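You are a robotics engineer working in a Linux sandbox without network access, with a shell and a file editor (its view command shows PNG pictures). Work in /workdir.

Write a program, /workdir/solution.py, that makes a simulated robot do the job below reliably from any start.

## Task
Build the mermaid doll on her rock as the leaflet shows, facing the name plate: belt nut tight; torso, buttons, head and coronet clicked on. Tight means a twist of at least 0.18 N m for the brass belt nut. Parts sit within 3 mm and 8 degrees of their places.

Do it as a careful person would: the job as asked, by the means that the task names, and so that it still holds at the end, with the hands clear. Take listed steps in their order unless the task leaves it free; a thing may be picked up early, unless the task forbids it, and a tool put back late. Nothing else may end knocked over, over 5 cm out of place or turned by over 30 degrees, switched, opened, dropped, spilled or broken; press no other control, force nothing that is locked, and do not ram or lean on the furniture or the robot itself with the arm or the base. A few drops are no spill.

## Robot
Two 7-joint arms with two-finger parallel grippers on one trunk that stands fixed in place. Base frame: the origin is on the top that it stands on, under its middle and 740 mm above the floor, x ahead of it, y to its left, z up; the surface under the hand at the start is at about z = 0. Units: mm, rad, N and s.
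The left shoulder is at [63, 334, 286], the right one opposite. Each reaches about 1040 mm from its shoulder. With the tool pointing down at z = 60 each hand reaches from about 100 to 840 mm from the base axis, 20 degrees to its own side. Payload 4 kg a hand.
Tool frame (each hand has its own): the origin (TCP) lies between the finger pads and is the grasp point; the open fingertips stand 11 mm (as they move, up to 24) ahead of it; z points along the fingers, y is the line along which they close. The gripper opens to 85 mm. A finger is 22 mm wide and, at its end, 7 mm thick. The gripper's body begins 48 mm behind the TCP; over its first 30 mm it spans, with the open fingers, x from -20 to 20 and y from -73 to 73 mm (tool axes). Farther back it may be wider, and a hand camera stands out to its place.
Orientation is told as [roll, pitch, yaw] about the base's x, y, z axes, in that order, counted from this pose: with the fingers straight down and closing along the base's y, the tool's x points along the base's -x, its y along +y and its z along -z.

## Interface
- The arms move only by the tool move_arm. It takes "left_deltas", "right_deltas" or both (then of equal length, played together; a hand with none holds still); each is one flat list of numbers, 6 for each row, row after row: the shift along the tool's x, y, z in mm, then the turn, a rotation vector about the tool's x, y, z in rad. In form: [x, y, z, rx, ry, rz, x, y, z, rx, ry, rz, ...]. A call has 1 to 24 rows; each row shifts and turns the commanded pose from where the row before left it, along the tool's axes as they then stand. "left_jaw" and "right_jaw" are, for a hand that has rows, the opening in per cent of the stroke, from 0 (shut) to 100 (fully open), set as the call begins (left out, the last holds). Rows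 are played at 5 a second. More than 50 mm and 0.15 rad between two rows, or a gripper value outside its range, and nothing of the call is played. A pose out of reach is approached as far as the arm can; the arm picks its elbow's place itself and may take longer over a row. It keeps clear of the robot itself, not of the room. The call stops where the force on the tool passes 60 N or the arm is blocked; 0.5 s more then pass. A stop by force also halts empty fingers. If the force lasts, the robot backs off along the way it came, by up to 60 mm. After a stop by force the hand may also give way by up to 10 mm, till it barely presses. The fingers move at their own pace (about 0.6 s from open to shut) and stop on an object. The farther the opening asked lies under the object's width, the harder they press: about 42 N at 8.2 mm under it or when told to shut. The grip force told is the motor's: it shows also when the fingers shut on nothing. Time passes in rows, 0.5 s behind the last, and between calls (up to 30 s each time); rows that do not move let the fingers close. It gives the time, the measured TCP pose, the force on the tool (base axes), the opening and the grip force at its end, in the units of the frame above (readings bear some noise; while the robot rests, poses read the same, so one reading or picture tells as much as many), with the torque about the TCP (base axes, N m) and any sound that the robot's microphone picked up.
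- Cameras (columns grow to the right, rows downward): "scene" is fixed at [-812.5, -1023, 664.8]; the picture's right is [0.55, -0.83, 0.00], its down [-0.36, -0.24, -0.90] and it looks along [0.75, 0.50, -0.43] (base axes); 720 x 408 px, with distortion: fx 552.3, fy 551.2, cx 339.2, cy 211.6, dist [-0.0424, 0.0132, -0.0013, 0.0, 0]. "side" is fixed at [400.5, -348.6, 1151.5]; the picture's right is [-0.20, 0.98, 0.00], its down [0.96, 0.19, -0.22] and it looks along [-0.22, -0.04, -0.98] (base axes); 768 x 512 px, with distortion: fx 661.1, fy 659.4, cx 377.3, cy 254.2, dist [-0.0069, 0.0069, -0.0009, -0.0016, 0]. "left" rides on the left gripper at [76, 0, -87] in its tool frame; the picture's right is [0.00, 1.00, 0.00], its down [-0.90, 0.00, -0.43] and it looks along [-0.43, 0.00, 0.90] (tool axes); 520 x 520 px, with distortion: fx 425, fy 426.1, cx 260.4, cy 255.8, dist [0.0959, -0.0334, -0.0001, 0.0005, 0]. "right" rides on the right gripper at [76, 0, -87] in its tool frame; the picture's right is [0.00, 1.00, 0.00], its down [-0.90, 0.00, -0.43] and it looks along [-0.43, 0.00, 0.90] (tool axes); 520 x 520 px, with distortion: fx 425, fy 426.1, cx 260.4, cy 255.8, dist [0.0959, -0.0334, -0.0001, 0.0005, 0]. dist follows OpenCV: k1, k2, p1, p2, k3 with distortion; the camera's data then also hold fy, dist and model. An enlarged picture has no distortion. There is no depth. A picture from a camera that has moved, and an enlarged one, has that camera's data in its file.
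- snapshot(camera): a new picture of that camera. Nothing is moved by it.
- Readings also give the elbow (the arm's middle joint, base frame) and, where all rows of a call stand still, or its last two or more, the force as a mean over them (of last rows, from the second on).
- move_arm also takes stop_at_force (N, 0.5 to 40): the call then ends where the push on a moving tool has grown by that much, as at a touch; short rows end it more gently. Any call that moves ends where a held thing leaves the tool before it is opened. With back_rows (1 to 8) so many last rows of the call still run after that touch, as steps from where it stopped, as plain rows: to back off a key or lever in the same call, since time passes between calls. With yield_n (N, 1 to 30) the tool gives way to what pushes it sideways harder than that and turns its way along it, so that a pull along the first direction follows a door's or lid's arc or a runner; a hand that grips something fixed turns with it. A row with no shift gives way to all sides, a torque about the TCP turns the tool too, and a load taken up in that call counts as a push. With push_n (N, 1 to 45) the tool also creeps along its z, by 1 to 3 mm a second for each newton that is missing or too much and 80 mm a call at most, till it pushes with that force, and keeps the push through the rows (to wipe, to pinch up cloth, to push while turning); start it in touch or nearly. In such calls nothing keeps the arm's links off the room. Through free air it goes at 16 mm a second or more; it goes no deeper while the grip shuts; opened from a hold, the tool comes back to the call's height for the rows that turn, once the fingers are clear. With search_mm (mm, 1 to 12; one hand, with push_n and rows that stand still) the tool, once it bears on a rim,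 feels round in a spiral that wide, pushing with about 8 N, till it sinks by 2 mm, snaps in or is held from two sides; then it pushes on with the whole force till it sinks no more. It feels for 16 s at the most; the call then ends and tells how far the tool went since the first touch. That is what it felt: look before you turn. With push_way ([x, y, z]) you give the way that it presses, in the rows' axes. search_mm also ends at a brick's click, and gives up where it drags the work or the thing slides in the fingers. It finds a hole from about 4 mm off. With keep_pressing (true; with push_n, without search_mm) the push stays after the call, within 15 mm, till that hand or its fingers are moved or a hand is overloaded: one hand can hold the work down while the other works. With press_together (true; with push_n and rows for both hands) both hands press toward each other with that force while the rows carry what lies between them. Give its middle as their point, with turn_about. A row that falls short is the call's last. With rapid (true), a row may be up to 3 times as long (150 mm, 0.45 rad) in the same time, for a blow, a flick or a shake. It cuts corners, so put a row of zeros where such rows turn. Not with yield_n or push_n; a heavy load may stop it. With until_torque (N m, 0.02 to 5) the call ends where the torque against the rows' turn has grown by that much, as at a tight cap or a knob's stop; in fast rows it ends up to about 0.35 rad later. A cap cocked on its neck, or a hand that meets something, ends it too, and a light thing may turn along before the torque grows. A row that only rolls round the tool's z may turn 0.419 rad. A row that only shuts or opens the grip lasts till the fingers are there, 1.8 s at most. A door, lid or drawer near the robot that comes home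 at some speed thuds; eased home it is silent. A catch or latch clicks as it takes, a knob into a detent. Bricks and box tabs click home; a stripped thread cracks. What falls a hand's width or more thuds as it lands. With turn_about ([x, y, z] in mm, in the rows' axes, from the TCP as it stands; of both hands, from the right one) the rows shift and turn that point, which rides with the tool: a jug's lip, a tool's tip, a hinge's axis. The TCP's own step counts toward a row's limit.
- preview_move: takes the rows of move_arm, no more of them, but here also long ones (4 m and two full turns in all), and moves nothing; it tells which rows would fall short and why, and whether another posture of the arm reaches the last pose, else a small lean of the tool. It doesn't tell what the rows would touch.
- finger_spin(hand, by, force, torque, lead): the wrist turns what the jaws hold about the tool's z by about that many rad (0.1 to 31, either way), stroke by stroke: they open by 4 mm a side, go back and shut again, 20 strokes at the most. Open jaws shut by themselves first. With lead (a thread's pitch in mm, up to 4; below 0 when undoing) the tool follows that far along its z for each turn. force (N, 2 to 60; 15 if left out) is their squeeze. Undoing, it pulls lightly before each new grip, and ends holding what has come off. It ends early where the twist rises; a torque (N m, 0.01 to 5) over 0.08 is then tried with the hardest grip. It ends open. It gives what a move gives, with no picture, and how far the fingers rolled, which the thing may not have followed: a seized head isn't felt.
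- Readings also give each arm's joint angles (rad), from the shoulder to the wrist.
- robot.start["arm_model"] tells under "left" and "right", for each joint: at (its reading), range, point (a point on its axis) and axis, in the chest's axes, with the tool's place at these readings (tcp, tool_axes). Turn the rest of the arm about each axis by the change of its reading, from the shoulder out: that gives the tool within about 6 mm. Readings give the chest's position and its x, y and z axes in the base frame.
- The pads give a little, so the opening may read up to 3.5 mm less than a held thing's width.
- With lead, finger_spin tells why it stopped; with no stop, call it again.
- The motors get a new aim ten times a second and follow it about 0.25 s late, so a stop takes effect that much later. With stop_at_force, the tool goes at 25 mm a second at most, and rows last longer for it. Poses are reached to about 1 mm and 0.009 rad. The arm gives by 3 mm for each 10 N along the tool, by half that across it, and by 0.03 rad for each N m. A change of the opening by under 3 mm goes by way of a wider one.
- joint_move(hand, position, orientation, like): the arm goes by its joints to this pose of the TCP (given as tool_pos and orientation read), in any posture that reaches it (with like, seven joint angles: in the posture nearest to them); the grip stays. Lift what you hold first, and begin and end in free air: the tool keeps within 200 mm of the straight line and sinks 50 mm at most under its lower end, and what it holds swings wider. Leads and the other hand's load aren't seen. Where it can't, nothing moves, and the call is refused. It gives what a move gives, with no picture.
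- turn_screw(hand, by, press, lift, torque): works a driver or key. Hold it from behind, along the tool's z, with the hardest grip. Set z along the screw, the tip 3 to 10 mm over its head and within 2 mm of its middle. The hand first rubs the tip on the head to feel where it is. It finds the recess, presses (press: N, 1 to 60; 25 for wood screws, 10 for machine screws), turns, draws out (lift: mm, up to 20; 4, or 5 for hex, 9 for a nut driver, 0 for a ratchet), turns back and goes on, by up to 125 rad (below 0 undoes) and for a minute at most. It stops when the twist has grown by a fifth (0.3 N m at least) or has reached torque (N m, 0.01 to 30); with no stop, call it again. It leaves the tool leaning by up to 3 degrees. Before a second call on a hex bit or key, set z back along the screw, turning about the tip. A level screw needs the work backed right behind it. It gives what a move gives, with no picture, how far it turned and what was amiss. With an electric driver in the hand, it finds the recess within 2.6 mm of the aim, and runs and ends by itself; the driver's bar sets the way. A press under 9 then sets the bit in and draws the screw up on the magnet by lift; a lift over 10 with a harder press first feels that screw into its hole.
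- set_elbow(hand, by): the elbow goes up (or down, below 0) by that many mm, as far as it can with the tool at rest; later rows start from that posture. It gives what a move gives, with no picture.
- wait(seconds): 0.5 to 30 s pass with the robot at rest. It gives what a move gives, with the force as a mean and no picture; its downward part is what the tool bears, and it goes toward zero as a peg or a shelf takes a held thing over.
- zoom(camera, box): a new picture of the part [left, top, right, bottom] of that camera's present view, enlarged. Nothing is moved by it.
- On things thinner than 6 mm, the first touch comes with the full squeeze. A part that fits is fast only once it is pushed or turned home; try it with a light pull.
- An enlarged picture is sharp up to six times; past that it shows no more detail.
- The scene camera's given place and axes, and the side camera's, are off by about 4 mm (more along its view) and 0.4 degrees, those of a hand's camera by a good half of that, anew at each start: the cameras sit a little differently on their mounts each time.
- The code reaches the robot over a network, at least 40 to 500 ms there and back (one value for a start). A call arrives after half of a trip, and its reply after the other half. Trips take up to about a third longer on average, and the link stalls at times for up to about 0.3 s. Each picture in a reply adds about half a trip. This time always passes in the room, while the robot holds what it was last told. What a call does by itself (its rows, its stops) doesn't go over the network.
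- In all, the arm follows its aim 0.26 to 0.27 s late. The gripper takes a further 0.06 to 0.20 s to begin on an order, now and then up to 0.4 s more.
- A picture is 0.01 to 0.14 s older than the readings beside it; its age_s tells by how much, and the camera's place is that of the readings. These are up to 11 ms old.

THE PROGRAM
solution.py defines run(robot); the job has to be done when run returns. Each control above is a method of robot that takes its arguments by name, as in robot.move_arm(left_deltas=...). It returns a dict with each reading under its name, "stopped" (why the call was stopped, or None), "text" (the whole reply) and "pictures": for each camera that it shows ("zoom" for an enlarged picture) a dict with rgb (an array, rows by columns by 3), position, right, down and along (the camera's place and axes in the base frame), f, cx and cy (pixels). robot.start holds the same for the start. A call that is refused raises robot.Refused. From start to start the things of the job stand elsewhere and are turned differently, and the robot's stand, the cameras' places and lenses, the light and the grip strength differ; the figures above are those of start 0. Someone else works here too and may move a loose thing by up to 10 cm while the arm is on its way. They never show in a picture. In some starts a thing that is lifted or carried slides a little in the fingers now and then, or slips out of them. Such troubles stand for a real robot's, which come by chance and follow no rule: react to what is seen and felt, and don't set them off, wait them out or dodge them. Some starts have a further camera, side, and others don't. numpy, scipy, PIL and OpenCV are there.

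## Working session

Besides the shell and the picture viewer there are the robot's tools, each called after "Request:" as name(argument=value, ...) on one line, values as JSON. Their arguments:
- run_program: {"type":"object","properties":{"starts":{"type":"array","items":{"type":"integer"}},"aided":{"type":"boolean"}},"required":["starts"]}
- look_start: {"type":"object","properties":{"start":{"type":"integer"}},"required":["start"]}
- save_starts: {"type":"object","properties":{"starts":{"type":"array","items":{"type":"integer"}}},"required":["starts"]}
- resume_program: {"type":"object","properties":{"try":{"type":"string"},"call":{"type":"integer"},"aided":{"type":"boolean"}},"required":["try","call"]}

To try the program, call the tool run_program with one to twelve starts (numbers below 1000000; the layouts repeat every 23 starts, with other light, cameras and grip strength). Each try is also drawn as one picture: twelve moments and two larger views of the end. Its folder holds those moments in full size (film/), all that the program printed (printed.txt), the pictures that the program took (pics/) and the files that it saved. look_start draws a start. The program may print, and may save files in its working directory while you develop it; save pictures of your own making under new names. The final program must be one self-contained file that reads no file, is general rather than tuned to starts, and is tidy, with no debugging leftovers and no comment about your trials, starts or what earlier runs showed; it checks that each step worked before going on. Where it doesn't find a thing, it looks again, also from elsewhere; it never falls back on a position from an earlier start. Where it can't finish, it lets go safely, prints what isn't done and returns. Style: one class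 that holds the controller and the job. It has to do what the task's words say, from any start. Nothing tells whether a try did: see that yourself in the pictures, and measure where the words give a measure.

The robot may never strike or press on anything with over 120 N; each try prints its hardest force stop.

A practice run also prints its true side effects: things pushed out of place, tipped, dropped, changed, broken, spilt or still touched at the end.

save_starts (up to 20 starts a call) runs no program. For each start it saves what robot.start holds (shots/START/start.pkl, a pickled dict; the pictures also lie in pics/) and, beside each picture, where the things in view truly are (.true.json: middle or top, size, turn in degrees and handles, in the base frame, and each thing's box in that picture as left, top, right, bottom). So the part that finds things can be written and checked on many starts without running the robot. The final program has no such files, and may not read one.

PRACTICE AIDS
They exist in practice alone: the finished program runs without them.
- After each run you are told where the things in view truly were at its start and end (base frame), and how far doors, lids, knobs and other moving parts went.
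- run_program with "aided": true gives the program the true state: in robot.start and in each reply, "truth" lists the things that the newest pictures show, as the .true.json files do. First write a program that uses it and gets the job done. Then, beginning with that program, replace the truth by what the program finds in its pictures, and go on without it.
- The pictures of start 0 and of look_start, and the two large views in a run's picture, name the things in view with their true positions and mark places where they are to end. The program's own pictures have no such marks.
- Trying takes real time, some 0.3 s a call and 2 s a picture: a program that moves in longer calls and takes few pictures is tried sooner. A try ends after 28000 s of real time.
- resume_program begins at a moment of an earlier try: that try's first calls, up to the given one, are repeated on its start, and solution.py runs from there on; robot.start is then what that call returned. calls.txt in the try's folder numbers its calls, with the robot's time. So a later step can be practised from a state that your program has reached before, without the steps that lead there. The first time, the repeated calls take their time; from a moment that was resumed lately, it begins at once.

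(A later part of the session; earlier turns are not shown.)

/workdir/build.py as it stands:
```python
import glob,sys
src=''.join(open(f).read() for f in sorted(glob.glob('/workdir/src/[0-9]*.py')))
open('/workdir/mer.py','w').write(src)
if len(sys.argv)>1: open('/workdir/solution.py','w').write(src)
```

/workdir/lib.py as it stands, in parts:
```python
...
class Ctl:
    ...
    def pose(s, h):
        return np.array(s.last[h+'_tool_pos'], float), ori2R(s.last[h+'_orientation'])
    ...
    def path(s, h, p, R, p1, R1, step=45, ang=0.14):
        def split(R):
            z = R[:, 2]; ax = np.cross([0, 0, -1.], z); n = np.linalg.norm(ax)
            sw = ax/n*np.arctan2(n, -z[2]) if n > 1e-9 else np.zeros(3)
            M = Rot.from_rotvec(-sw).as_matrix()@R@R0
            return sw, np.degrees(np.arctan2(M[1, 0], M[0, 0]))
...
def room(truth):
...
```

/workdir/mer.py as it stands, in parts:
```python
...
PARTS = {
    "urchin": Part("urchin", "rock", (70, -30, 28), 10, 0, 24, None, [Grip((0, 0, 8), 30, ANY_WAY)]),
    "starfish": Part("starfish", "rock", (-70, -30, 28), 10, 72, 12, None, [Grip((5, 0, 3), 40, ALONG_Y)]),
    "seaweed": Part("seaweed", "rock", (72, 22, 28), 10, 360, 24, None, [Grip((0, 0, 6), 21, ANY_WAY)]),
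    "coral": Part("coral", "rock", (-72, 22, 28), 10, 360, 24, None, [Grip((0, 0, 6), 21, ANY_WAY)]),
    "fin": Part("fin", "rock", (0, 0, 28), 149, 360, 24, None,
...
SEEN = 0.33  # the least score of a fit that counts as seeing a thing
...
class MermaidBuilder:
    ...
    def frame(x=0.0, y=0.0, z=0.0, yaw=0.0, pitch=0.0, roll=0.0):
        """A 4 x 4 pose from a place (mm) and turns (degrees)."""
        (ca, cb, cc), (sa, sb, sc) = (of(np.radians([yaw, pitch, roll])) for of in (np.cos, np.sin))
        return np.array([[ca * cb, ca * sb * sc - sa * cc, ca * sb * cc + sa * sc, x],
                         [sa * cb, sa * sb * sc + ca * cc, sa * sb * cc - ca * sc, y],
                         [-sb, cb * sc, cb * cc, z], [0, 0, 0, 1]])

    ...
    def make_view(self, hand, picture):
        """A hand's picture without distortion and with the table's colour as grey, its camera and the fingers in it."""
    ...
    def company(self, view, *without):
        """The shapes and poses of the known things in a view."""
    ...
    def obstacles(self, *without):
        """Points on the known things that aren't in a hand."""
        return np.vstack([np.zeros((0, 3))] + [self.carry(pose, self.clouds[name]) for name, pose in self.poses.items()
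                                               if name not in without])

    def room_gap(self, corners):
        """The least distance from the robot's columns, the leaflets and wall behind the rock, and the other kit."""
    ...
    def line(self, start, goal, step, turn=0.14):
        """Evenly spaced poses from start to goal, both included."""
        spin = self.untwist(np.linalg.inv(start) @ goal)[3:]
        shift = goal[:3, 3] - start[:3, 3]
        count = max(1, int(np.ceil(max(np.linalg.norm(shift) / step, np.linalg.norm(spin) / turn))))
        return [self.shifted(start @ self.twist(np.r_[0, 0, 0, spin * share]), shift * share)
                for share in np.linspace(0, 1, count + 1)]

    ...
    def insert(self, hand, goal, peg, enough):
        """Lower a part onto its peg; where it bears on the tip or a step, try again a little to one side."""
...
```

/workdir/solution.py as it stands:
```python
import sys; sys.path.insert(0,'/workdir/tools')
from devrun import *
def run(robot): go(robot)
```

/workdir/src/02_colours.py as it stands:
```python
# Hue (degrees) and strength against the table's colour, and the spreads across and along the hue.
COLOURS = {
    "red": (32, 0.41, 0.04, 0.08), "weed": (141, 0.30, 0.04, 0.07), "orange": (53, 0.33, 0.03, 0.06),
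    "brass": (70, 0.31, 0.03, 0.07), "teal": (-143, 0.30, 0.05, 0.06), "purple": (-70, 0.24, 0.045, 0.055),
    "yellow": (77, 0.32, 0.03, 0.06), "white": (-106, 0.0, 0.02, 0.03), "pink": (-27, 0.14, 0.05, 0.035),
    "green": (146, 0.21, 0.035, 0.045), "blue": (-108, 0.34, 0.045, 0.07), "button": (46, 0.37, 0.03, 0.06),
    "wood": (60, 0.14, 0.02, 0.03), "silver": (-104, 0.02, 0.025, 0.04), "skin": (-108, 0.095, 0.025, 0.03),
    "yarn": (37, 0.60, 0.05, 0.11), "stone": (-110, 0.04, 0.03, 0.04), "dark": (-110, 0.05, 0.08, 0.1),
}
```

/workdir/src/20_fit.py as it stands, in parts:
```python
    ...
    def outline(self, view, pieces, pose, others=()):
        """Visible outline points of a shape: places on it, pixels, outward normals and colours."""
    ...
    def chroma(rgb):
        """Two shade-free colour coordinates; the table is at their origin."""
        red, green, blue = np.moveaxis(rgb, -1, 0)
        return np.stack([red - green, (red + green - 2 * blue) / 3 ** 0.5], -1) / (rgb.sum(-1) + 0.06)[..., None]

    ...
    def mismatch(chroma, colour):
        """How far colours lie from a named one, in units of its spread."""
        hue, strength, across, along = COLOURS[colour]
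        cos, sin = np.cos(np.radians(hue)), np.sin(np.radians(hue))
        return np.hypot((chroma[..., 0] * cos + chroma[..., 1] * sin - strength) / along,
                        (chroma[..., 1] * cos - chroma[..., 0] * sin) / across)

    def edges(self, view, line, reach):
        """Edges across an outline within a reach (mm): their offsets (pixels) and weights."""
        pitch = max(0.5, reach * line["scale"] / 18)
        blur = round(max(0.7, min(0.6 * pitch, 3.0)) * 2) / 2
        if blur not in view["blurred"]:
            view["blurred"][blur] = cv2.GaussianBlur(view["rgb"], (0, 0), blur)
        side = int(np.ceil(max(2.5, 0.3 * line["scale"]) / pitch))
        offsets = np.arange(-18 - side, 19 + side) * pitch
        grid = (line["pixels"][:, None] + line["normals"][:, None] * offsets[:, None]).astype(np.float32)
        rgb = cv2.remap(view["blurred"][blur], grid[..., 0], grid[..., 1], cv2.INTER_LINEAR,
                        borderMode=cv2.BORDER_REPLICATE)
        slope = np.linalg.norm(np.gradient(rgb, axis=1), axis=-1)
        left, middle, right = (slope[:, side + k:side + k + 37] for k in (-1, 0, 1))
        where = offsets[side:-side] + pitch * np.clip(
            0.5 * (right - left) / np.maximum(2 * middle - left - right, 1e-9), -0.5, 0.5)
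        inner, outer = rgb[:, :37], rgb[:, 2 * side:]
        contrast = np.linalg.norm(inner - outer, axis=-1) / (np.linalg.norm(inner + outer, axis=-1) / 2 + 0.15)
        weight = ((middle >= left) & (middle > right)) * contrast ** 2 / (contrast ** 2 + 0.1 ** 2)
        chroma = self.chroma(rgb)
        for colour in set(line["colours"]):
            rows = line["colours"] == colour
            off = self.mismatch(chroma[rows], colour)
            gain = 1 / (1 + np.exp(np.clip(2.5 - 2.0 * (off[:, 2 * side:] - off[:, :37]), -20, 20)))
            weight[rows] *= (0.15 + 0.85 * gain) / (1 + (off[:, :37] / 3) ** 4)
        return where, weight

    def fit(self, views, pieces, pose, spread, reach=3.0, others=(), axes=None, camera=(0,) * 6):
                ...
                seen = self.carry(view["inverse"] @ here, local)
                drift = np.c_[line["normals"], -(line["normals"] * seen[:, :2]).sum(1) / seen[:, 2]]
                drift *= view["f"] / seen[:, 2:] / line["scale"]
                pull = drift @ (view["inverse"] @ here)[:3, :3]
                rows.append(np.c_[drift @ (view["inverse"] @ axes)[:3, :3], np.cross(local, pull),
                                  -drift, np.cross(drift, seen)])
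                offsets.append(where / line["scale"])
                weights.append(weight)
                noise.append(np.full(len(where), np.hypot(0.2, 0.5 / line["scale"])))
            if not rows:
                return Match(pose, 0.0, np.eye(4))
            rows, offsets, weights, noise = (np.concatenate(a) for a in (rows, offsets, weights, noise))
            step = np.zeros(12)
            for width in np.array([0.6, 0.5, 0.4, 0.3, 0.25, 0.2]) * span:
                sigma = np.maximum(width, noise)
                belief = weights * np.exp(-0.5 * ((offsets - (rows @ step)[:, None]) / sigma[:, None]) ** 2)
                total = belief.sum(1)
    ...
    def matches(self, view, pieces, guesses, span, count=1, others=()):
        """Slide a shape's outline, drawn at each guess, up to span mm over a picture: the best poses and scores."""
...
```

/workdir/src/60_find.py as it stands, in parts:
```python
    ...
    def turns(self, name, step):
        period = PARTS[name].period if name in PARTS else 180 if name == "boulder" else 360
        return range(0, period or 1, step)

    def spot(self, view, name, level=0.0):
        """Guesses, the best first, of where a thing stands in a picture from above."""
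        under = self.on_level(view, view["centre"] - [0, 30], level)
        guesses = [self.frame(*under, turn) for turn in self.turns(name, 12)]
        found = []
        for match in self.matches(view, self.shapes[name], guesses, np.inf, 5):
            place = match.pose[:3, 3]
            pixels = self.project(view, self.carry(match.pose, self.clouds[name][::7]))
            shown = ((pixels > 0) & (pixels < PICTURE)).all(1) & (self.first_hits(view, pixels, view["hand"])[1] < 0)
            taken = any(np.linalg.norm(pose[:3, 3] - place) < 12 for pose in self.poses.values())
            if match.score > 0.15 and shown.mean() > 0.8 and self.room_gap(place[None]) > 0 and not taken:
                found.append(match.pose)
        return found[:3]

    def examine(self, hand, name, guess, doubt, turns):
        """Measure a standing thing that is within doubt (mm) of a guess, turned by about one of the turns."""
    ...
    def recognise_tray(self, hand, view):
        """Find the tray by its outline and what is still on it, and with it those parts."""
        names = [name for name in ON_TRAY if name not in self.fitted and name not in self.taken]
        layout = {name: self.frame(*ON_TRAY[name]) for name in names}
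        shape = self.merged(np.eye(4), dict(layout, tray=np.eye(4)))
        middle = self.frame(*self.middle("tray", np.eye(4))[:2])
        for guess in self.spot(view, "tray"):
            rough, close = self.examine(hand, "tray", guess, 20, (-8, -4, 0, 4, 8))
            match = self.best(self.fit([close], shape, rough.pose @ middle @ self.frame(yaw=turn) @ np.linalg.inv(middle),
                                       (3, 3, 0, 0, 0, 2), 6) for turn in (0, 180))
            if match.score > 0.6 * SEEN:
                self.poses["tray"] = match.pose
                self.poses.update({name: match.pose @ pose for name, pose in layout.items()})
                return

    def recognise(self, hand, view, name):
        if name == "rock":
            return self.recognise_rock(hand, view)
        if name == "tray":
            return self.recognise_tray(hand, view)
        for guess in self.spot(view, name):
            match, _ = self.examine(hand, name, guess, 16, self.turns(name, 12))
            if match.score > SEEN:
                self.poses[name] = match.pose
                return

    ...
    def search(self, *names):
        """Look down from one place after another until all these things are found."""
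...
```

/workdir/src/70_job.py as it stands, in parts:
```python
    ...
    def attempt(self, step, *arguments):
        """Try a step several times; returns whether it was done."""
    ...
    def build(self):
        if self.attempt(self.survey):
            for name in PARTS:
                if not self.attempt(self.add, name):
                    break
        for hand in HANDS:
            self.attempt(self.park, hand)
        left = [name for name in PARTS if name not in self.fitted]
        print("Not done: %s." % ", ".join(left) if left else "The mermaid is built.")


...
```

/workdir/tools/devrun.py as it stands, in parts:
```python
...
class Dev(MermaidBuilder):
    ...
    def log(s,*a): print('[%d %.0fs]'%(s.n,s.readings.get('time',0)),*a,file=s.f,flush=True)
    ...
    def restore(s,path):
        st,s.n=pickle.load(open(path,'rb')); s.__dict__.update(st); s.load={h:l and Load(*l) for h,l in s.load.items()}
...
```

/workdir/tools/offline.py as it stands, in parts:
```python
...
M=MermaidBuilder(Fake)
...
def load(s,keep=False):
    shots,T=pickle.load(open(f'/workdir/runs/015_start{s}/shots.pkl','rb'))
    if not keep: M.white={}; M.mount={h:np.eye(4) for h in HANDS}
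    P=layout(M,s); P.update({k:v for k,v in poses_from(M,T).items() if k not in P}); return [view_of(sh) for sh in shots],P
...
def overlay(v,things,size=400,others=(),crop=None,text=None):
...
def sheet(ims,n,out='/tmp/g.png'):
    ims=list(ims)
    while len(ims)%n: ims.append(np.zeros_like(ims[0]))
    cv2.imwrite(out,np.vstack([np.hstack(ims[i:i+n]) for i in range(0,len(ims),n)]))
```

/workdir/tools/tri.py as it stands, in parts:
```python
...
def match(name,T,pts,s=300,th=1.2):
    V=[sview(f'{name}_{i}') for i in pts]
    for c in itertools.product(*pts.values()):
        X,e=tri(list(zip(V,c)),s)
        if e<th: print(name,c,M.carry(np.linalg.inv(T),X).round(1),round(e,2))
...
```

```bash
cd /workdir; python3 - <<'E'
import re
p='src/60_find.py'; s=open(p).read()
s=s.replace("(3, 3, 0, 0, 0, 2), 6) for turn in (0, 180))","(3, 3, 0, 0, 0, 2), 6) for turn in (0, 90, 180, 270))")
s=s.replace("""            match, _ = self.examine(hand, name, guess, 16, self.turns(name, 12))
            if match.score > SEEN:""","""            match, _ = self.examine(hand, name, guess, 16, self.turns(name, 12))
            if match.score > SEEN * (0.7 if name == "urchin" else 1):""")
open(p,'w').write(s)
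E
python3 build.py
```

```text
(no output)
```

Request:
run_program(starts=[1,2], aided=true)

```text
start 1: the program ran to its end; ended at 1782 s after 755 calls; force stops 0; side effects: none; picture: runs/016_start1/film.png
truly, at the start (base frame, mm): display rock middle [279.0, 101.0, 88.0], turned -99.0 degrees; pink tail fin middle [172.0, 257.0, 6.0], turned -126.0 degrees; purple tail section middle [183.0, 428.0, 12.0], turned -80.0 degrees; blue tail section middle [452.0, 266.0, 12.0], turned -99.0 degrees; teal tail section middle [394.0, 346.0, 12.0], turned -99.0 degrees; green tail section middle [371.0, 264.0, 12.0], turned -99.0 degrees; yellow hip frill middle [492.0, 329.0, 5.0], turned -97.0 degrees; right doll arm middle [325.0, -118.0, 53.0], turned -111.0 degrees; left doll arm middle [299.0, -186.0, 53.0], turned -111.0 degrees; pearl necklace middle [160.0, -110.0, 12.0], turned -111.0 degrees; red yarn wig middle [222.0, -191.0, 47.0], turned -111.0 degrees; red coral middle [320.0, 357.0, 31.0], turned -99.0 degrees; felt seaweed middle [308.0, 428.0, 35.0], turned -134.0 degrees; orange starfish middle [234.0, 336.0, 7.0], turned -134.0 degrees; white sea urchin middle [537.0, 392.0, 10.0], turned -113.0 degrees; brass belt nut middle [416.0, 424.0, 6.0], turned -99.0 degrees
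truly, at the end (base frame, mm): display rock middle [279.0, 101.0, 88.0], turned -99.0 degrees; pink tail fin middle [172.0, 257.0, 6.0], turned -126.0 degrees; purple tail section middle [183.0, 428.0, 12.0], turned -80.0 degrees; blue tail section middle [452.0, 266.0, 12.0], turned -99.0 degrees; teal tail section middle [394.0, 346.0, 12.0], turned -99.0 degrees; green tail section middle [371.0, 264.0, 12.0], turned -99.0 degrees; yellow hip frill middle [492.0, 329.0, 5.0], turned -97.0 degrees; right doll arm middle [325.0, -118.0, 53.0], turned -111.0 degrees; left doll arm middle [299.0, -186.0, 53.0], turned -111.0 degrees; pearl necklace middle [160.0, -110.0, 12.0], turned -111.0 degrees; red yarn wig middle [222.0, -191.0, 47.0], turned -111.0 degrees; red coral middle [320.0, 357.0, 31.0], turned -99.0 degrees; felt seaweed middle [308.0, 428.0, 35.0], turned -134.0 degrees; orange starfish middle [234.0, 336.0, 7.0], turned -134.0 degrees; white sea urchin middle [537.0, 392.0, 10.0], turned -113.0 degrees; brass belt nut middle [416.0, 424.0, 6.0], turned -99.0 degrees
Not done: urchin, starfish, seaweed, coral, fin, purple tail section, blue tail section, teal tail section, green tail section, frill, nut, torso, right arm, left arm, right button, left button, necklace, head, wig, coronet.

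start 2: the program ran to its end; ended at 238 s after 86 calls; force stops 0; side effects: none; picture: runs/016_start2/film.png
truly, at the start (base frame, mm): display rock middle [208.0, -464.0, 88.0], turned -99.0 degrees; pink tail fin middle [203.0, -315.0, 6.0], turned -109.0 degrees; purple tail section middle [247.0, -166.0, 12.0], turned -101.0 degrees; blue tail section middle [381.0, -300.0, 12.0], turned -99.0 degrees; teal tail section middle [323.0, -219.0, 12.0], turned -99.0 degrees; green tail section middle [300.0, -302.0, 12.0], turned -99.0 degrees; yellow hip frill middle [393.0, -206.0, 5.0], turned -103.0 degrees; right doll arm middle [272.0, -705.0, 53.0], turned -107.0 degrees; left doll arm middle [251.0, -774.0, 53.0], turned -107.0 degrees; pearl necklace middle [107.0, -708.0, 12.0], turned -107.0 degrees; red yarn wig middle [175.0, -784.0, 47.0], turned -107.0 degrees; red coral middle [59.0, -209.0, 31.0], turned -134.0 degrees; felt seaweed middle [152.0, -97.0, 35.0], turned -80.0 degrees; orange starfish middle [161.0, -192.0, 7.0], turned -134.0 degrees; white sea urchin middle [430.0, -122.0, 10.0], turned -131.0 degrees; brass belt nut middle [347.0, -143.0, 6.0], turned -98.0 degrees
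truly, at the end (base frame, mm): display rock middle [208.0, -464.0, 88.0], turned -99.0 degrees; pink tail fin middle [203.0, -315.0, 6.0], turned -109.0 degrees; purple tail section middle [247.0, -166.0, 12.0], turned -101.0 degrees; blue tail section middle [381.0, -300.0, 12.0], turned -99.0 degrees; teal tail section middle [323.0, -219.0, 12.0], turned -99.0 degrees; green tail section middle [300.0, -302.0, 12.0], turned -99.0 degrees; yellow hip frill middle [393.0, -206.0, 5.0], turned -103.0 degrees; right doll arm middle [272.0, -705.0, 53.0], turned -107.0 degrees; left doll arm middle [251.0, -774.0, 53.0], turned -107.0 degrees; pearl necklace middle [107.0, -708.0, 12.0], turned -107.0 degrees; red yarn wig middle [175.0, -784.0, 47.0], turned -107.0 degrees; red coral middle [59.0, -209.0, 31.0], turned -134.0 degrees; felt seaweed middle [152.0, -97.0, 35.0], turned -80.0 degrees; orange starfish middle [161.0, -192.0, 7.0], turned -134.0 degrees; white sea urchin middle [430.0, -122.0, 10.0], turned -131.0 degrees; brass belt nut middle [347.0, -143.0, 6.0], turned -98.0 degrees
Not done: urchin, starfish, seaweed, coral, fin, purple tail section, blue tail section, teal tail section, green tail section, frill, nut, torso, right arm, left arm, right button, left button, necklace, head, wig, coronet.
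```

```bash
cd /workdir; head -70 runs/016_start1/log.txt | cut -c1-200; echo; head -60 runs/016_start2/log.txt | cut -c1-220
```

```text
[8 22s]  examine #2 l boulder 0.18 [281.2 101.9  -0. ] 81 d [ 1.   5.6 -0.   0.   0.  -2.7]
[8 22s]  recognise rock True [30.5 33.7 33.3 46.  46.7 45.6]
[21 62s]  calibrate left 0.74 [ 0.6 -3.6 -3.6 -1.7  0.7 -3.5] [279.8 100.7] -99.1
[23 69s]  recognise tray False [74.2 74.1 56.1 47.4 56.6 74. ]
[24 69s]  examine #8 l urchin 0.10 [536.4 390.9  -0. ] -0 d [ 0.4 -2.   0.   0.  -0.  -0. ]
[25 69s]  examine #9 l urchin 0.04 [309.8 431.5  -0. ] -0 d [-2.1  2.3  0.  -0.  -0.  -0. ]
[26 69s]  examine #10 l urchin 0.03 [322.2 356.   -0. ] -0 d [-0.2 -0.2 -0.  -0.  -0.  -0. ]
[27 69s]  examine #11 l starfish 0.80 [234.9 337.1   0. ] 82 d [-0.7  0.6  0.  -0.   0.  69.8]
[28 69s]  examine #12 l seaweed 0.70 [309.5 428.4   0. ] -134 d [  -0.2    2.4    0.    -0.    -0.  -146.1]
[29 69s]  examine #13 l coral 0.89 [320.2 357.6   0. ] -99 d [ 0.  -0.6  0.  -0.   0.  -3.1]
[30 69s]  examine #14 l fin 0.56 [195.4 239.6   0. ] -126 d [-5.9 -1.2  0.  -0.  -0.   6.1]
[31 69s]  examine #15 l purple tail section 0.83 [182.7 428.2   0. ] 0 d [-0.9  1.   0.  -0.  -0.   0. ]
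[32 69s]  examine #16 l blue tail section 0.87 [452.5 265.6   0. ] 0 d [ 0.1  0.5  0.  -0.  -0.   0. ]
[33 69s]  examine #17 l teal tail section 0.76 [394.3 345.8   0. ] 0 d [-0.8 -0.1  0.  -0.  -0.   0. ]
[34 69s]  examine #18 l green tail section 0.77 [371.  263.2   0. ] 0 d [ 0.1 -1.6  0.  -0.  -0.   0. ]
[35 69s]  examine #19 l frill 0.34 [492.8 328.    0. ] -0 d [-1.4  0.1  0.   0.  -0.  -0. ]
[36 69s]  examine #20 l nut 0.59 [417.  423.3  -0. ] -0 d [-0.  -0.1 -0.  -0.  -0.  -0. ]
[39 94s]  examine #22 l tray 0.34 [ 242.1 -130.9    0. ] -111 d [ 0.6 -6.1  0.   0.  -0.  -3. ]
[39 94s]  recognise tray True [33.6 33.6 48.5  1.8 14.   1.6]
[40 94s]  examine #23 l urchin 0.00 [274.6  12.7  -0. ] 0 d [0. 0. 0. 0. 0. 0.]
[44 105s]  examine #25 l urchin 0.11 [537.9 390.6  -0. ] 0 d [ 0.2 -0.3 -0.   0.  -0.   0. ]
[45 105s]  examine #26 l urchin 0.11 [306.7 194.5  -0. ] -0 d [-0.1  1.1 -0.   0.  -0.  -0. ]
[48 110s]  examine #28 l urchin 0.12 [539.2 391.3  -0. ] 0 d [-0.7 -0.8 -0.  -0.  -0.   0. ]
[49 110s]  examine #29 l urchin 0.11 [536.1 390.6   0. ] 0 d [6.3 0.2 0.  0.  0.  0. ]
[50 110s]  examine #30 l urchin 0.09 [-50.3 348.4  -0. ] 0 d [ 0.4  0.7  0.  -0.  -0.   0. ]
[53 116s]  examine #32 l urchin 0.12 [337.5 170.3  -0. ] 0 d [ 0.6 -0.6  0.  -0.  -0.   0. ]
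[54 116s]  examine #33 l urchin 0.00 [319.   71.9  -0. ] 0 d [0. 0. 0. 0. 0. 0.]
[55 116s]  examine #34 l urchin 0.11 [335.5  37.6  -0. ] -0 d [-5.  -3.2 -0.  -0.   0.  -0. ]
[58 122s]  examine #36 l urchin 0.00 [279.6   8.7  -0. ] 0 d [0. 0. 0. 0. 0. 0.]
[59 122s]  examine #37 l urchin 0.11 [338.  171.7  -0. ] 0 d [  9.5 -10.1   0.    0.    0.    0. ]
[60 122s]  examine #38 l urchin 0.10 [322.6  26.6  -0. ] -0 d [-0.9  1.8 -0.  -0.   0.  -0. ]
[72 154s]  examine #42 r urchin 0.10 [ 142.5 -506.     0. ] -0 d [ 1.4 -2.   0.   0.   0.  -0. ]
[78 174s]  examine #44 l urchin 0.10 [537.9 390.7   0. ] -0 d [-0.4  2.4  0.   0.  -0.  -0. ]
[79 174s]  examine #45 l urchin 0.10 [537.9 391.1  -0. ] 0 d [-0.1 -2.2 -0.   0.   0.   0. ]
[80 174s]  examine #46 l urchin 0.11 [306.2 193.6  -0. ] -0 d [-1.1  0.7 -0.  -0.  -0.  -0. ]
[85 189s]  examine #48 r urchin 0.12 [ 506.3 -984.2   -0. ] 0 d [ 1.6  0.2 -0.   0.   0.   0. ]
[97 225s]  examine #52 r urchin 0.08 [ 113.4 -509.3    0. ] 0 d [-3.3 -1.9  0.  -0.  -0.   0. ]
[102 236s]  examine #54 l urchin 0.11 [539.1 390.7  -0. ] 0 d [ 1.3  2.3 -0.   0.   0.   0. ]
[103 236s]  examine #55 l urchin 0.12 [292.6 196.9   0. ] -0 d [-16.3   0.6   0.    0.   -0.   -0. ]
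[108 248s]  examine #57 r urchin 0.11 [ 591.1 -466.3    0. ] 0 d [ 1.5 -2.5  0.  -0.   0.   0. ]
[109 248s]  examine #58 r urchin 0.12 [ 591.  -466.4   -0. ] 0 d [-0.   2.6 -0.  -0.   0.   0. ]
[114 261s]  examine #60 l urchin 0.14 [537.5 389.6   0. ] 0 d [-1.6  0.4  0.   0.   0.   0. ]
[118 271s]  examine #62 l urchin 0.00 [294.9  10.7   0. ] 0 d [0. 0. 0. 0. 0. 0.]
[119 271s]  examine #63 l urchin 0.11 [336.4 172.   -0. ] 0 d [-2.4 -4.2 -0.   0.  -0.   0. ]
[125 295s]  examine #65 r urchin 0.10 [ 149.8 -509.4    0. ] 0 d [ 1.7 -1.1 -0.   0.  -0.   0. ]
[126 295s]  examine #66 r urchin 0.09 [ -14.8 -478.9    0. ] 0 d [-2.2 -1.   0.   0.   0.   0. ]
[132 319s]  examine #68 l urchin 0.12 [337.  171.2  -0. ] 0 d [ 0.5  1.1 -0.  -0.  -0.   0. ]
[133 319s]  examine #69 l urchin 0.00 [289.9  36.7  -0. ] 0 d [0. 0. 0. 0. 0. 0.]
[134 319s]  examine #70 l urchin 0.08 [353.3 102.4  -0. ] 0 d [-0.2  0.4 -0.  -0.  -0.   0. ]
[139 335s]  examine #72 r urchin 0.11 [ 118.6 -417.3    0. ] -0 d [ 9.2  2.7  0.  -0.   0.  -0. ]
[140 335s]  examine #73 r urchin 0.11 [ 154.1 -454.7   -0. ] 0 d [ 1.9 -0.1 -0.  -0.   0.   0. ]
[141 335s]  examine #74 r urchin 0.07 [ 102.6 -461.4   -0. ] 0 d [ -0.8 -14.3  -0.   -0.   -0.    0. ]
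[146 345s]  examine #76 l urchin 0.04 [-48.9 554.6  -0. ] -0 d [ -1.2 -11.6  -0.    0.   -0.   -0. ]
[146 345s] Setback: not found: urchin.
[158 376s]  calibrate left 0.73 [ 0.6 -3.7 -3.4 -1.6  1.3 -5.3] [279.7 100.7] -98.9
[161 382s]  examine #82 l urchin 0.10 [536.3 391.3  -0. ] 0 d [-0.1 -2.  -0.   0.   0.   0. ]
[162 382s]  examine #83 l urchin 0.11 [536.3 391.   -0. ] -0 d [ 1.4  3.  -0.  -0.   0.  -0. ]
[165 388s]  examine #85 l urchin 0.00 [308.5  20.8  -0. ] 0 d [0. 0. 0. 0. 0. 0.]
[166 388s]  examine #86 l urchin 0.00 [319.1 189.4  -0. ] 0 d [0. 0. 0. 0. 0. 0.]
[170 397s]  examine #88 l urchin 0.12 [537.4 390.5  -0. ] 0 d [ 1.1  1.8 -0.  -0.   0.   0. ]
[171 397s]  examine #89 l urchin 0.12 [292.3 197.4  -0. ] 0 d [-14.9   4.3  -0.    0.   -0.    0. ]
[176 405s]  examine #92 l urchin 0.13 [337.1 171.2  -0. ] 0 d [ 0.7 -0.4  0.   0.   0.   0. ]
[177 405s]  examine #93 l urchin 0.11 [335.8  39.1  -0. ] -0 d [-5.2 -3.6 -0.  -0.   0.  -0. ]
[178 405s]  examine #94 l urchin 0.00 [318.8  74.6  -0. ] 0 d [0. 0. 0. 0. 0. 0.]
[181 411s]  examine #96 l urchin 0.00 [322.4  26.2  -0. ] 0 d [0. 0. 0. 0. 0. 0.]
[182 411s]  examine #97 l urchin 0.00 [277.9   9.2  -0. ] 0 d [0. 0. 0. 0. 0. 0.]
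[183 411s]  examine #98 l urchin 0.10 [353.6 110.4  -0. ] -0 d [-0.7 -6.3  0.  -0.  -0.  -0. ]
[195 442s]  examine #102 r urchin 0.10 [ 142.4 -505.8   -0. ] -0 d [ 1.3 -1.2 -0.   0.   0.  -0. ]
[201 463s]  examine #104 l urchin 0.10 [539.3 390.9  -0. ] -0 d [-0.6  1.3 -0.   0.  -0.  -0. ]
[202 463s]  examine #105 l urchin 0.15 [336.2 171.1  -0. ] -0 d [ 1.   1.9 -0.  -0.   0.  -0. ]

[6 17s]  examine #2 l boulder 0.03 [318.   26.8  -0. ] 163 d [-8.6 -3.1 -0.  -0.  -0.  -5.2]
[7 17s]  examine #3 l boulder 0.03 [303.6  29.6  -0. ] -1 d [-1.9  0.2 -0.   0.   0.  -0.6]
[8 17s]  examine #4 l boulder 0.03 [313.3  35.2   0. ] 152 d [ 2.1 -6.2  0.   0.   0.  -3.9]
[8 17s]  recognise rock False [0.1 5.8 3.8 4.4 4.2 4.7]
[14 39s]  examine #6 r boulder 0.20 [ 205.5 -464.1    0. ] 83 d [ 5.8  1.5  0.  -0.   0.  -1.4]
[14 39s]  recognise rock True [66.3 59.9 59.8 77.7 77.9 52.5]
[24 62s]  calibrate right 0.69 [ 0.   1.5 -2.2  3.6  0.1 -1.7] [ 208.2 -464. ] -99.0
[27 70s]  recognise tray False [68.8 69.  50.3 38.8 49.4 69. ]
[28 70s]  examine #12 r urchin 0.11 [ 428.9 -122.1   -0. ] 0 d [-0.9  2.3  0.   0.   0.   0. ]
[29 70s]  examine #13 r starfish 0.84 [ 162.2 -191.     0. ] 82 d [-0.  -0.1  0.  -0.   0.  69.6]
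[30 70s]  examine #14 r seaweed 0.61 [151.6 -95.3   0. ] -71 d [ -3.    0.9   0.   -0.   -0.  -23.4]
[31 70s]  examine #15 r coral 0.86 [  59.8 -207.6    0. ] -134 d [ 7.2  2.4  0.   0.   0.  58. ]
[32 70s]  examine #16 r fin 0.59 [ 229.4 -324.1    0. ] -109 d [ 1.5  1.3  0.  -0.  -0.  -1.2]
[33 70s]  examine #17 r purple tail section 0.85 [ 247.  -166.1    0. ] -0 d [-0.1  0.3  0.   0.   0.  -0. ]
[34 70s]  examine #18 r blue tail section 0.86 [ 381.5 -299.8    0. ] -0 d [ 0.3 -0.6  0.  -0.  -0.  -0. ]
[35 70s]  examine #19 r teal tail section 0.77 [ 323.2 -219.5    0. ] -0 d [ 0.1 -0.2  0.   0.  -0.  -0. ]
[36 70s]  examine #20 r green tail section 0.73 [ 300.1 -302.1    0. ] -0 d [ 0.5 -0.6  0.  -0.  -0.  -0. ]
[37 70s]  examine #21 r frill 0.32 [ 394.6 -205.3    0. ] 0 d [ 1.7 -0.1  0.   0.  -0.   0. ]
[38 70s]  examine #22 r nut 0.64 [ 347.2 -143.     0. ] 0 d [-0.1 -0.8  0.  -0.   0.   0. ]
[41 92s]  examine #24 r tray 0.41 [ 185.6 -710.1    0. ] 73 d [-3.   5.5  0.   0.   0.   1.2]
[41 92s]  recognise tray True [40.7 40.6 16.9  1.6 47.8  2.1]
[45 101s]  examine #26 r urchin 0.12 [ 430.3 -121.1   -0. ] 0 d [-2.6  1.5 -0.  -0.  -0.   0. ]
[46 101s]  examine #27 r frill 0.34 [ 393.6 -205.3    0. ] -0 d [-1.7  0.2  0.   0.  -0.  -0. ]
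[49 106s]  examine #29 r urchin 0.11 [ 428.6 -121.2    0. ] -0 d [-2.3 -0.1  0.   0.   0.  -0. ]
[50 106s]  examine #30 r urchin 0.09 [-124.3  -35.4   -0. ] -0 d [ 1.3  0.5  0.  -0.  -0.  -0. ]
[55 118s]  examine #32 r urchin 0.00 [ 225.3 -557.    -0. ] 0 d [0. 0. 0. 0. 0. 0.]
[56 118s]  examine #33 r urchin 0.00 [ 207.3 -556.3   -0. ] 0 d [0. 0. 0. 0. 0. 0.]
[57 118s]  examine #34 r urchin 0.00 [ 172.2 -464.    -0. ] 0 d [0. 0. 0. 0. 0. 0.]
[61 126s]  examine #36 r urchin 0.27 [ 264.2 -519.1   -0. ] -0 d [ 4.9 12.3  0.   0.   0.  -0. ]
[75 167s]  calibrate left 0.71 [ 0.2  0.  -0.1  0.2 -2.7 -1.4] [ 208.2 -464. ] -99.0
[75 167s] == urchin real 228 cpu 33
[75 167s] Setback: there is no free grip on the urchin.
[77 183s] == urchin real 244 cpu 38
[77 183s] Setback: there is no free grip on the urchin.
[79 194s] == urchin real 261 cpu 45
[79 194s] Setback: there is no free grip on the urchin.
[80 201s] == urchin real 272 cpu 51
[80 201s] Setback: there is no free grip on the urchin.
[81 210s] == urchin real 285 cpu 58
[81 210s] Setback: there is no free grip on the urchin.
[82 218s] == urchin real 299 cpu 66
[82 218s] Setback: there is no free grip on the urchin.
[85 238s] Not done: urchin, starfish, seaweed, coral, fin, purple tail section, blue tail section, teal tail section, green tail section, frill, nut, torso, right arm, left arm, right button, left button, necklace, head,
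[85 238s] END real 324 cpu 73
```

```bash
cd /workdir; cat > tools/vv.py <<'E'
"""Loads the pictures (v/NNN.pkl) of a dev run, with the program's state at that moment."""
import sys; sys.path.insert(0,'/workdir'); sys.path.insert(0,'/workdir/tools')
from offline import *
def vload(run,k):
    f=glob.glob(f'/workdir/runs/{run}')[0] if '_' in str(run) else None
    d=pickle.load(open(f'{f}/v/{k:03d}.pkl','rb')); p=dict(d['picture']); p['rgb']=cv2.imdecode(p['rgb'],1)
    M.__dict__.update(d['state']); M.load={h:l and Load(*l) for h,l in M.load.items()}
    M.readings[d['hand']+'_opening']=d['opening']; v=M.make_view(d['hand'],p); v['name']='%s #%d %s'%(run[:3]+'/'+run.split('start')[1],k,d['tag']); v['truth']=d['truth']; v['raw']=p['rgb']
    return v
def known(v):
    P=dict(M.poses); l=M.load[v['side']]
    if l: P[l.name]=v['tool']@l.pose
    return P
if __name__=='__main__':
    a=sys.argv[1:]; n=int(a.pop(0)); size=int(a.pop(0)); ims=[]; ov=False
    for x in a:
        if x=='o': ov=True
        elif x=='n': ov=False
        elif '_' in x: run=x
        else:
            ks=range(int(x.split('-')[0]),int(x.split('-')[-1])+1)
            for k in ks:
                v=vload(run,k); ims.append(overlay(v,M.company(v) if ov else [],size))
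    sheet(ims,n)
E
python3 tools/vv.py 4 380 016_start1 8 25 28 19 016_start2 12 26 36 21
```

```text
(no output)
```

View /tmp/g.png

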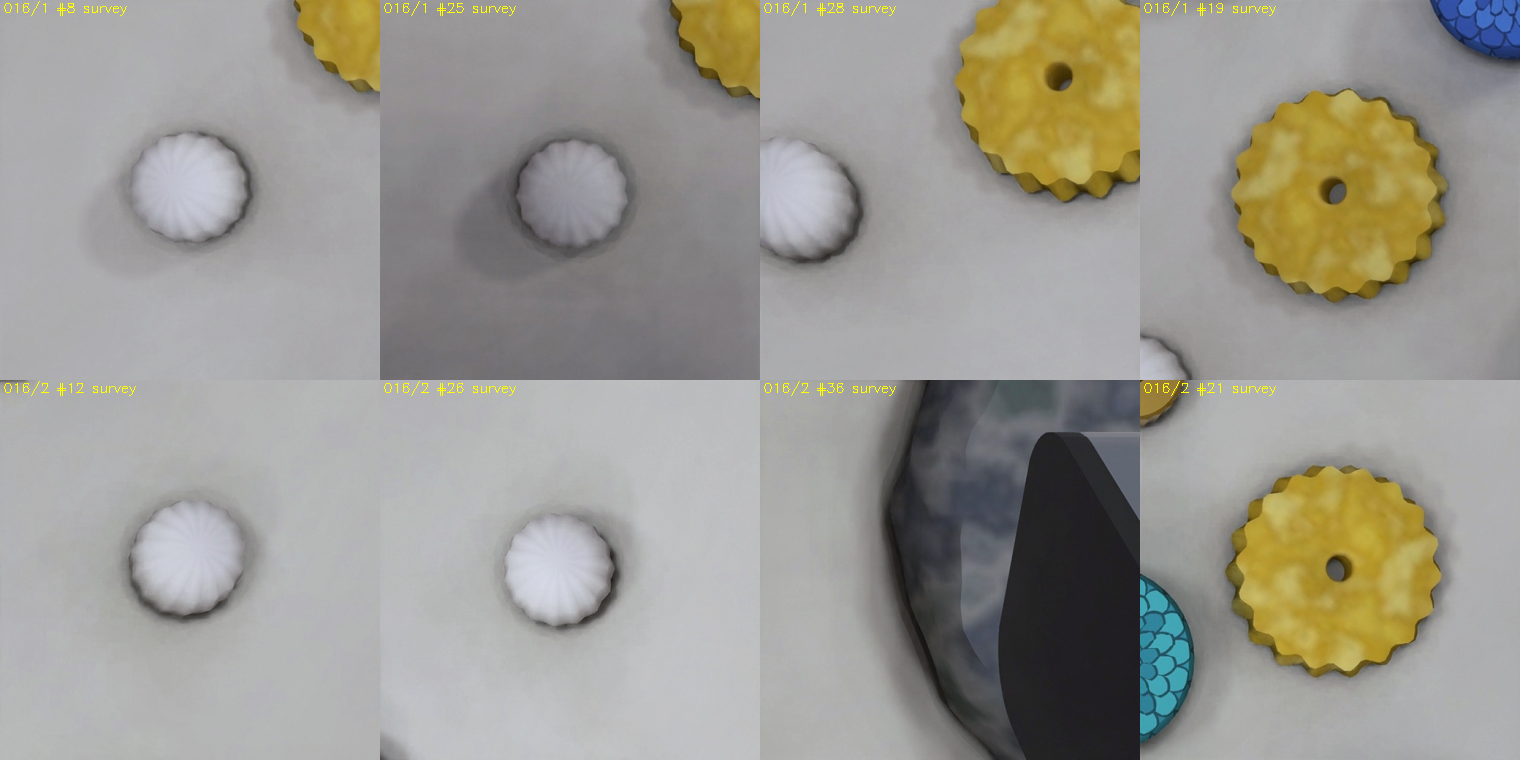

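```bash
cd /workdir; python3 - <<'E'
p='src/02_colours.py'; s=open(p).read()
s+='''# Colours that stand out by being lighter or darker than what is behind them.
LIGHTNESS = {"white": 1, "silver": 1, "stone": -1}
# How far a ribbed or toothed rim strays from the smooth outline.
ROUGHNESS = {"yellow": 0.7, "white": 0.35, "stone": 1.5, "yarn": 0.5}
'''
open(p,'w').write(s)
p='src/20_fit.py'; s=open(p).read()
s=s.replace("""        chroma = self.chroma(rgb)
        for colour in set(line["colours"]):
            rows = line["colours"] == colour
            off = self.mismatch(chroma[rows], colour)
            gain = 1 / (1 + np.exp(np.clip(2.5 - 2.0 * (off[:, 2 * side:] - off[:, :37]), -20, 20)))
""","""        chroma, lighter = self.chroma(rgb), np.log((inner.sum(-1) + 0.1) / (outer.sum(-1) + 0.1))
        for colour in set(line["colours"]):
            rows = line["colours"] == colour
            off = self.mismatch(chroma[rows], colour)
            cue = 2 * (off[:, 2 * side:] - off[:, :37]) + 30 * LIGHTNESS.get(colour, 0) * lighter[rows].clip(0, 1)
            gain = 1 / (1 + np.exp(np.clip(2.5 - cue, -20, 20)))
""".replace("30 * LIGHTNESS.get(colour, 0) * lighter[rows].clip(0, 1)","np.maximum(30 * LIGHTNESS.get(colour, 0) * lighter[rows], 0)"))
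s=s.replace("""noise.append(np.full(len(where), np.hypot(0.2, 0.5 / line["scale"])))""","""noise.append(np.hypot([ROUGHNESS.get(colour, 0.2) for colour in line["colours"]], 0.5 / line["scale"]))""")
s=s.replace("""        pitch = max(0.5, reach * line["scale"] / 18)
""","""        reach = max(reach, *(2.5 * ROUGHNESS.get(colour, 0) for colour in set(line["colours"])))
        pitch = max(0.5, reach * line["scale"] / 18)
""")
open(p,'w').write(s)
p='src/60_find.py'; s=open(p).read()
s=s.replace("""SEEN * (0.7 if name == "urchin" else 1)""","SEEN")
s=s.replace("""            taken = any(np.linalg.norm(pose[:3, 3] - place) < 12 for pose in self.poses.values())
""","""            taken = (np.linalg.norm(others[:, :2] - place[:2], axis=1) < 6).any()
""").replace("""        found = []
        for match in self.matches(view, self.shapes[name], guesses, np.inf, 5):""","""        others, found = self.obstacles(), []
        for match in self.matches(view, self.shapes[name], guesses, np.inf, 5):""")
open(p,'w').write(s)
E
python3 build.py; cat > /tmp/t5.py <<'E'
import sys; sys.path.insert(0,'/workdir/tools')
from vv import *
import re
ims=[]
for run in ('016_start1','016_start2'):
    n=0
    for l in open(f'/workdir/runs/{run}/log.txt'):
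        m=re.search(r'examine #(\d+) \w (urchin|frill|boulder|nut) ([\d.]+) \[(.*?)\] (\S+)',l)
        if not m: continue
        n+=1
        if n>24: break
        v=vload(run,int(m[1])); M.close_up=lambda *a:v; name=m[2]; g=M.frame(*map(float,m[4].split()),float(m[5]))
        r,_=M.examine(v['side'],name,g,16,(0,))
        print(run,m[1],name,m[3],'-> %.2f'%r.score,r.pose[:2,3])
        if name!='urchin' or r.score>0.25: ims.append(overlay(v,[(M.shapes[name],r.pose)],300,text='%s %.2f'%(m[1],r.score)))
sheet(ims[:20],5)
E
python3 /tmp/t5.py
```

```text
016_start1 2 boulder 0.18 -> 0.63 [284.8 102.3]
016_start1 8 urchin 0.10 -> 0.45 [538.1 391.2]
016_start1 9 urchin 0.04 -> 0.05 [309.5 431.3]
016_start1 10 urchin 0.03 -> 0.04 [322.3 356.2]
016_start1 19 frill 0.34 -> 0.61 [493.  328.1]
016_start1 20 nut 0.59 -> 0.55 [416.9 423.3]
016_start1 23 urchin 0.00 -> 0.00 [274.6  12.7]
016_start1 25 urchin 0.11 -> 0.64 [537.2 391.1]
016_start1 26 urchin 0.11 -> 0.12 [305.9 194.2]
016_start1 28 urchin 0.12 -> 0.54 [538.9 391.3]
016_start1 29 urchin 0.11 -> 0.54 [539.  391.1]
016_start1 30 urchin 0.09 -> 0.30 [-50.2 348.5]
016_start1 32 urchin 0.12 -> 0.27 [337.4 169. ]
016_start1 33 urchin 0.00 -> 0.00 [319.   71.9]
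016_start1 34 urchin 0.11 -> 0.45 [334.2  38.3]
016_start1 36 urchin 0.00 -> 0.00 [279.6   8.7]
016_start1 37 urchin 0.11 -> 0.14 [338.1 171.4]
016_start1 38 urchin 0.10 -> 0.11 [328.3  31.8]
016_start1 42 urchin 0.10 -> 0.31 [ 142.7 -505.8]
016_start1 44 urchin 0.10 -> 0.44 [539.6 390.7]
016_start1 45 urchin 0.10 -> 0.44 [539.4 390.7]
016_start1 46 urchin 0.11 -> 0.12 [294.8 196.8]
016_start1 48 urchin 0.12 -> 0.24 [ 506.2 -984.5]
016_start1 52 urchin 0.08 -> 0.31 [ 112.7 -509.5]
016_start2 2 boulder 0.03 -> 0.24 [318.6  25.3]
016_start2 3 boulder 0.03 -> 0.22 [302.3  26.3]
016_start2 4 boulder 0.03 -> 0.28 [311.4  39.7]
016_start2 6 boulder 0.20 -> 0.59 [ 206.8 -463.1]
016_start2 12 urchin 0.11 -> 0.44 [ 431.1 -121.4]
016_start2 21 frill 0.32 -> 0.59 [ 394.7 -205.4]
016_start2 22 nut 0.64 -> 0.61 [ 347.3 -143.1]
016_start2 26 urchin 0.12 -> 0.52 [ 430.1 -121.1]
016_start2 27 frill 0.34 -> 0.61 [ 393.6 -205.1]
016_start2 29 urchin 0.11 -> 0.41 [ 430.3 -121.9]
016_start2 30 urchin 0.09 -> 0.19 [-108.6  -28.7]
016_start2 32 urchin 0.00 -> 0.00 [ 225.3 -557. ]
016_start2 33 urchin 0.00 -> 0.00 [ 207.3 -556.3]
016_start2 34 urchin 0.00 -> 0.00 [ 172.2 -464. ]
016_start2 36 urchin 0.27 -> 0.58 [ 264.1 -519. ]
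```

View /tmp/g.png

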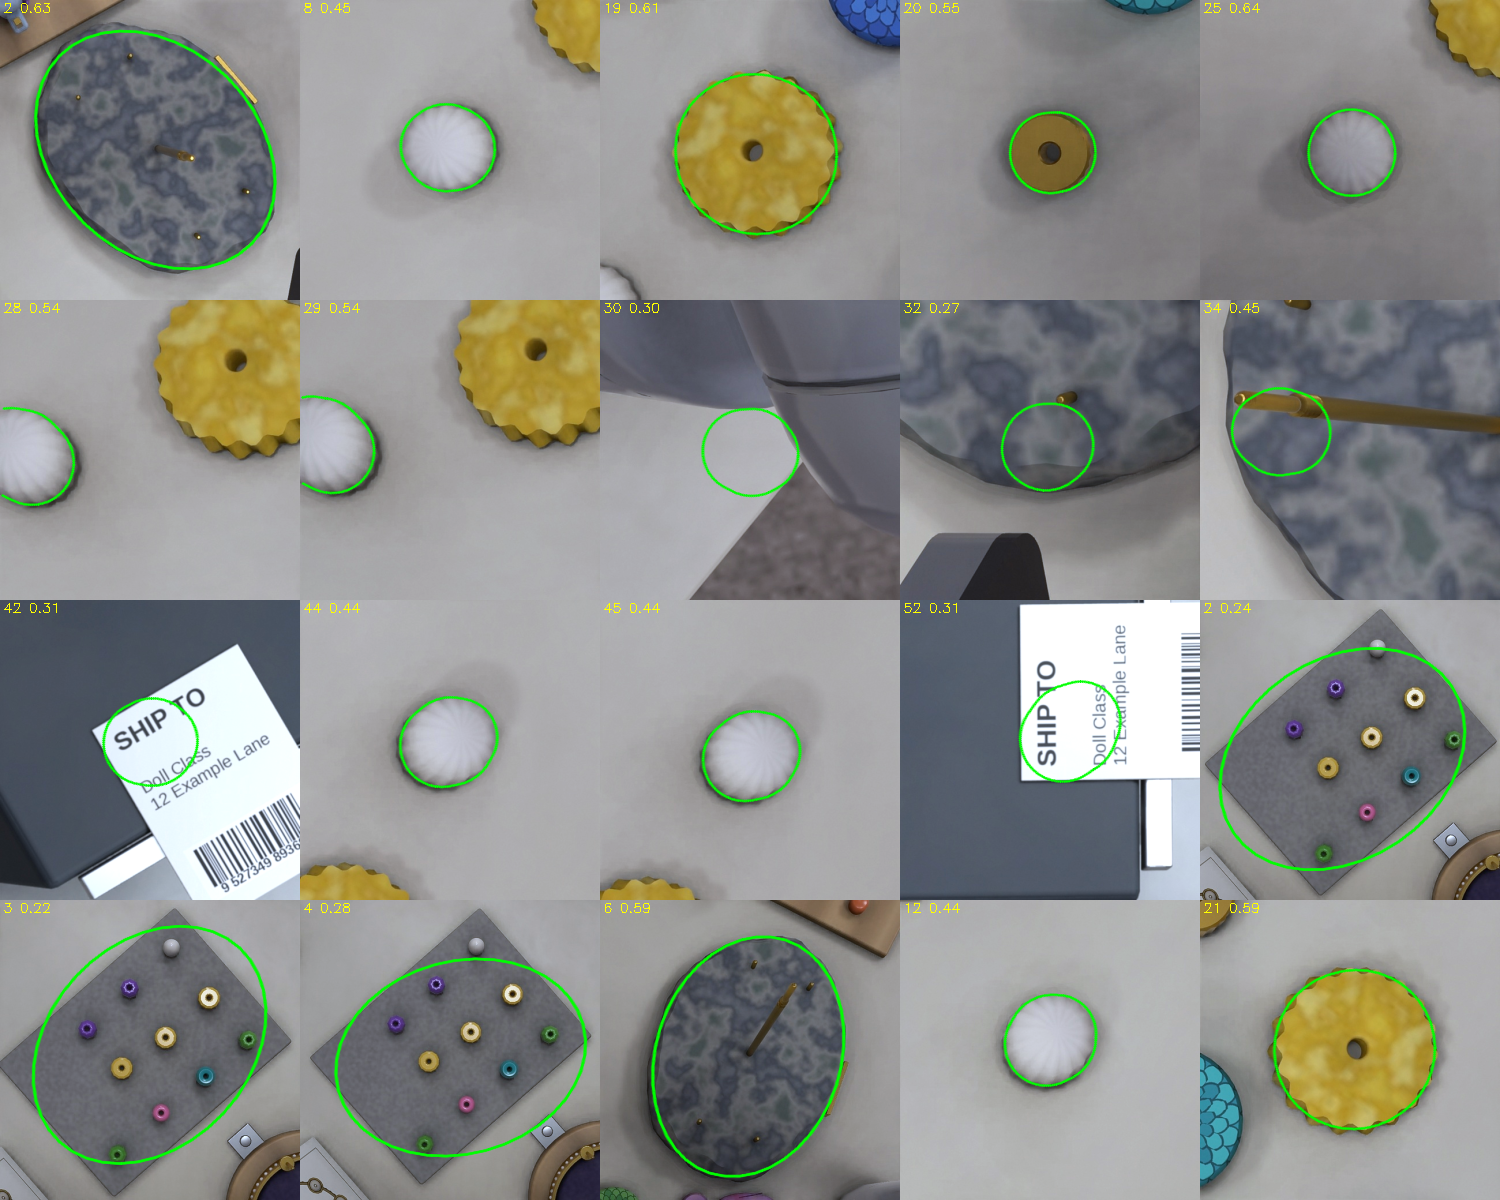

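```bash
cd /workdir; python3 - <<'E'
p='src/60_find.py'; s=open(p).read()
s=s.replace("""            if match.score > 0.15 and shown.mean() > 0.8 and self.room_gap(place[None]) > 0 and not taken:
""","""            far = self.room is not None and np.linalg.norm(place - self.room[:3, 3]) > 560
            if match.score > 0.15 and shown.mean() > 0.8 and self.room_gap(place[None]) > 0 and not (taken or far):
""")
open(p,'w').write(s)
p='tools/devrun.py'; s=open(p).read()
s=s[:s.index("def go(")]+'''    cap=3; tmax=1e9
    def recover(s,*a):
        super().recover(*a); s.cap-=1
        if s.cap<0: raise Quit()
    def search(s,*names):
        s.log(' search',names); t=s.tmax; s.tmax=min(t,s.readings['time']+200)
        try: super().search(*names)
        finally: s.tmax=t
    def snapshot(s,hand):
        if s.readings['time']>s.tmax: raise Quit()
        return super().snapshot(hand)
class Quit(Exception): pass
def go(robot,cls=Dev,cap=3,state=None):
    s=cls(robot); s.cap=cap
    try:
        if state: s.restore(state)
        s.build()
    except Quit: s.log('QUIT'); print('quit at',s.tag)
    except Exception: s.log(traceback.format_exc()); print(traceback.format_exc()[-400:])
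    s.log('END real %.0f cpu %.0f'%(time.time()-s.t0,time.process_time()))
'''
open(p,'w').write(s)
p='src/70_job.py'; s=open(p).read()
s=s.replace("""        if self.attempt(self.survey):
            for name in PARTS:
                if not self.attempt(self.add, name):""","""        if self.fitted or self.attempt(self.survey):
            for name in PARTS:
                if name not in self.fitted and not self.attempt(self.add, name):""")
open(p,'w').write(s)
E
python3 build.py
```

```text
(no output)
```

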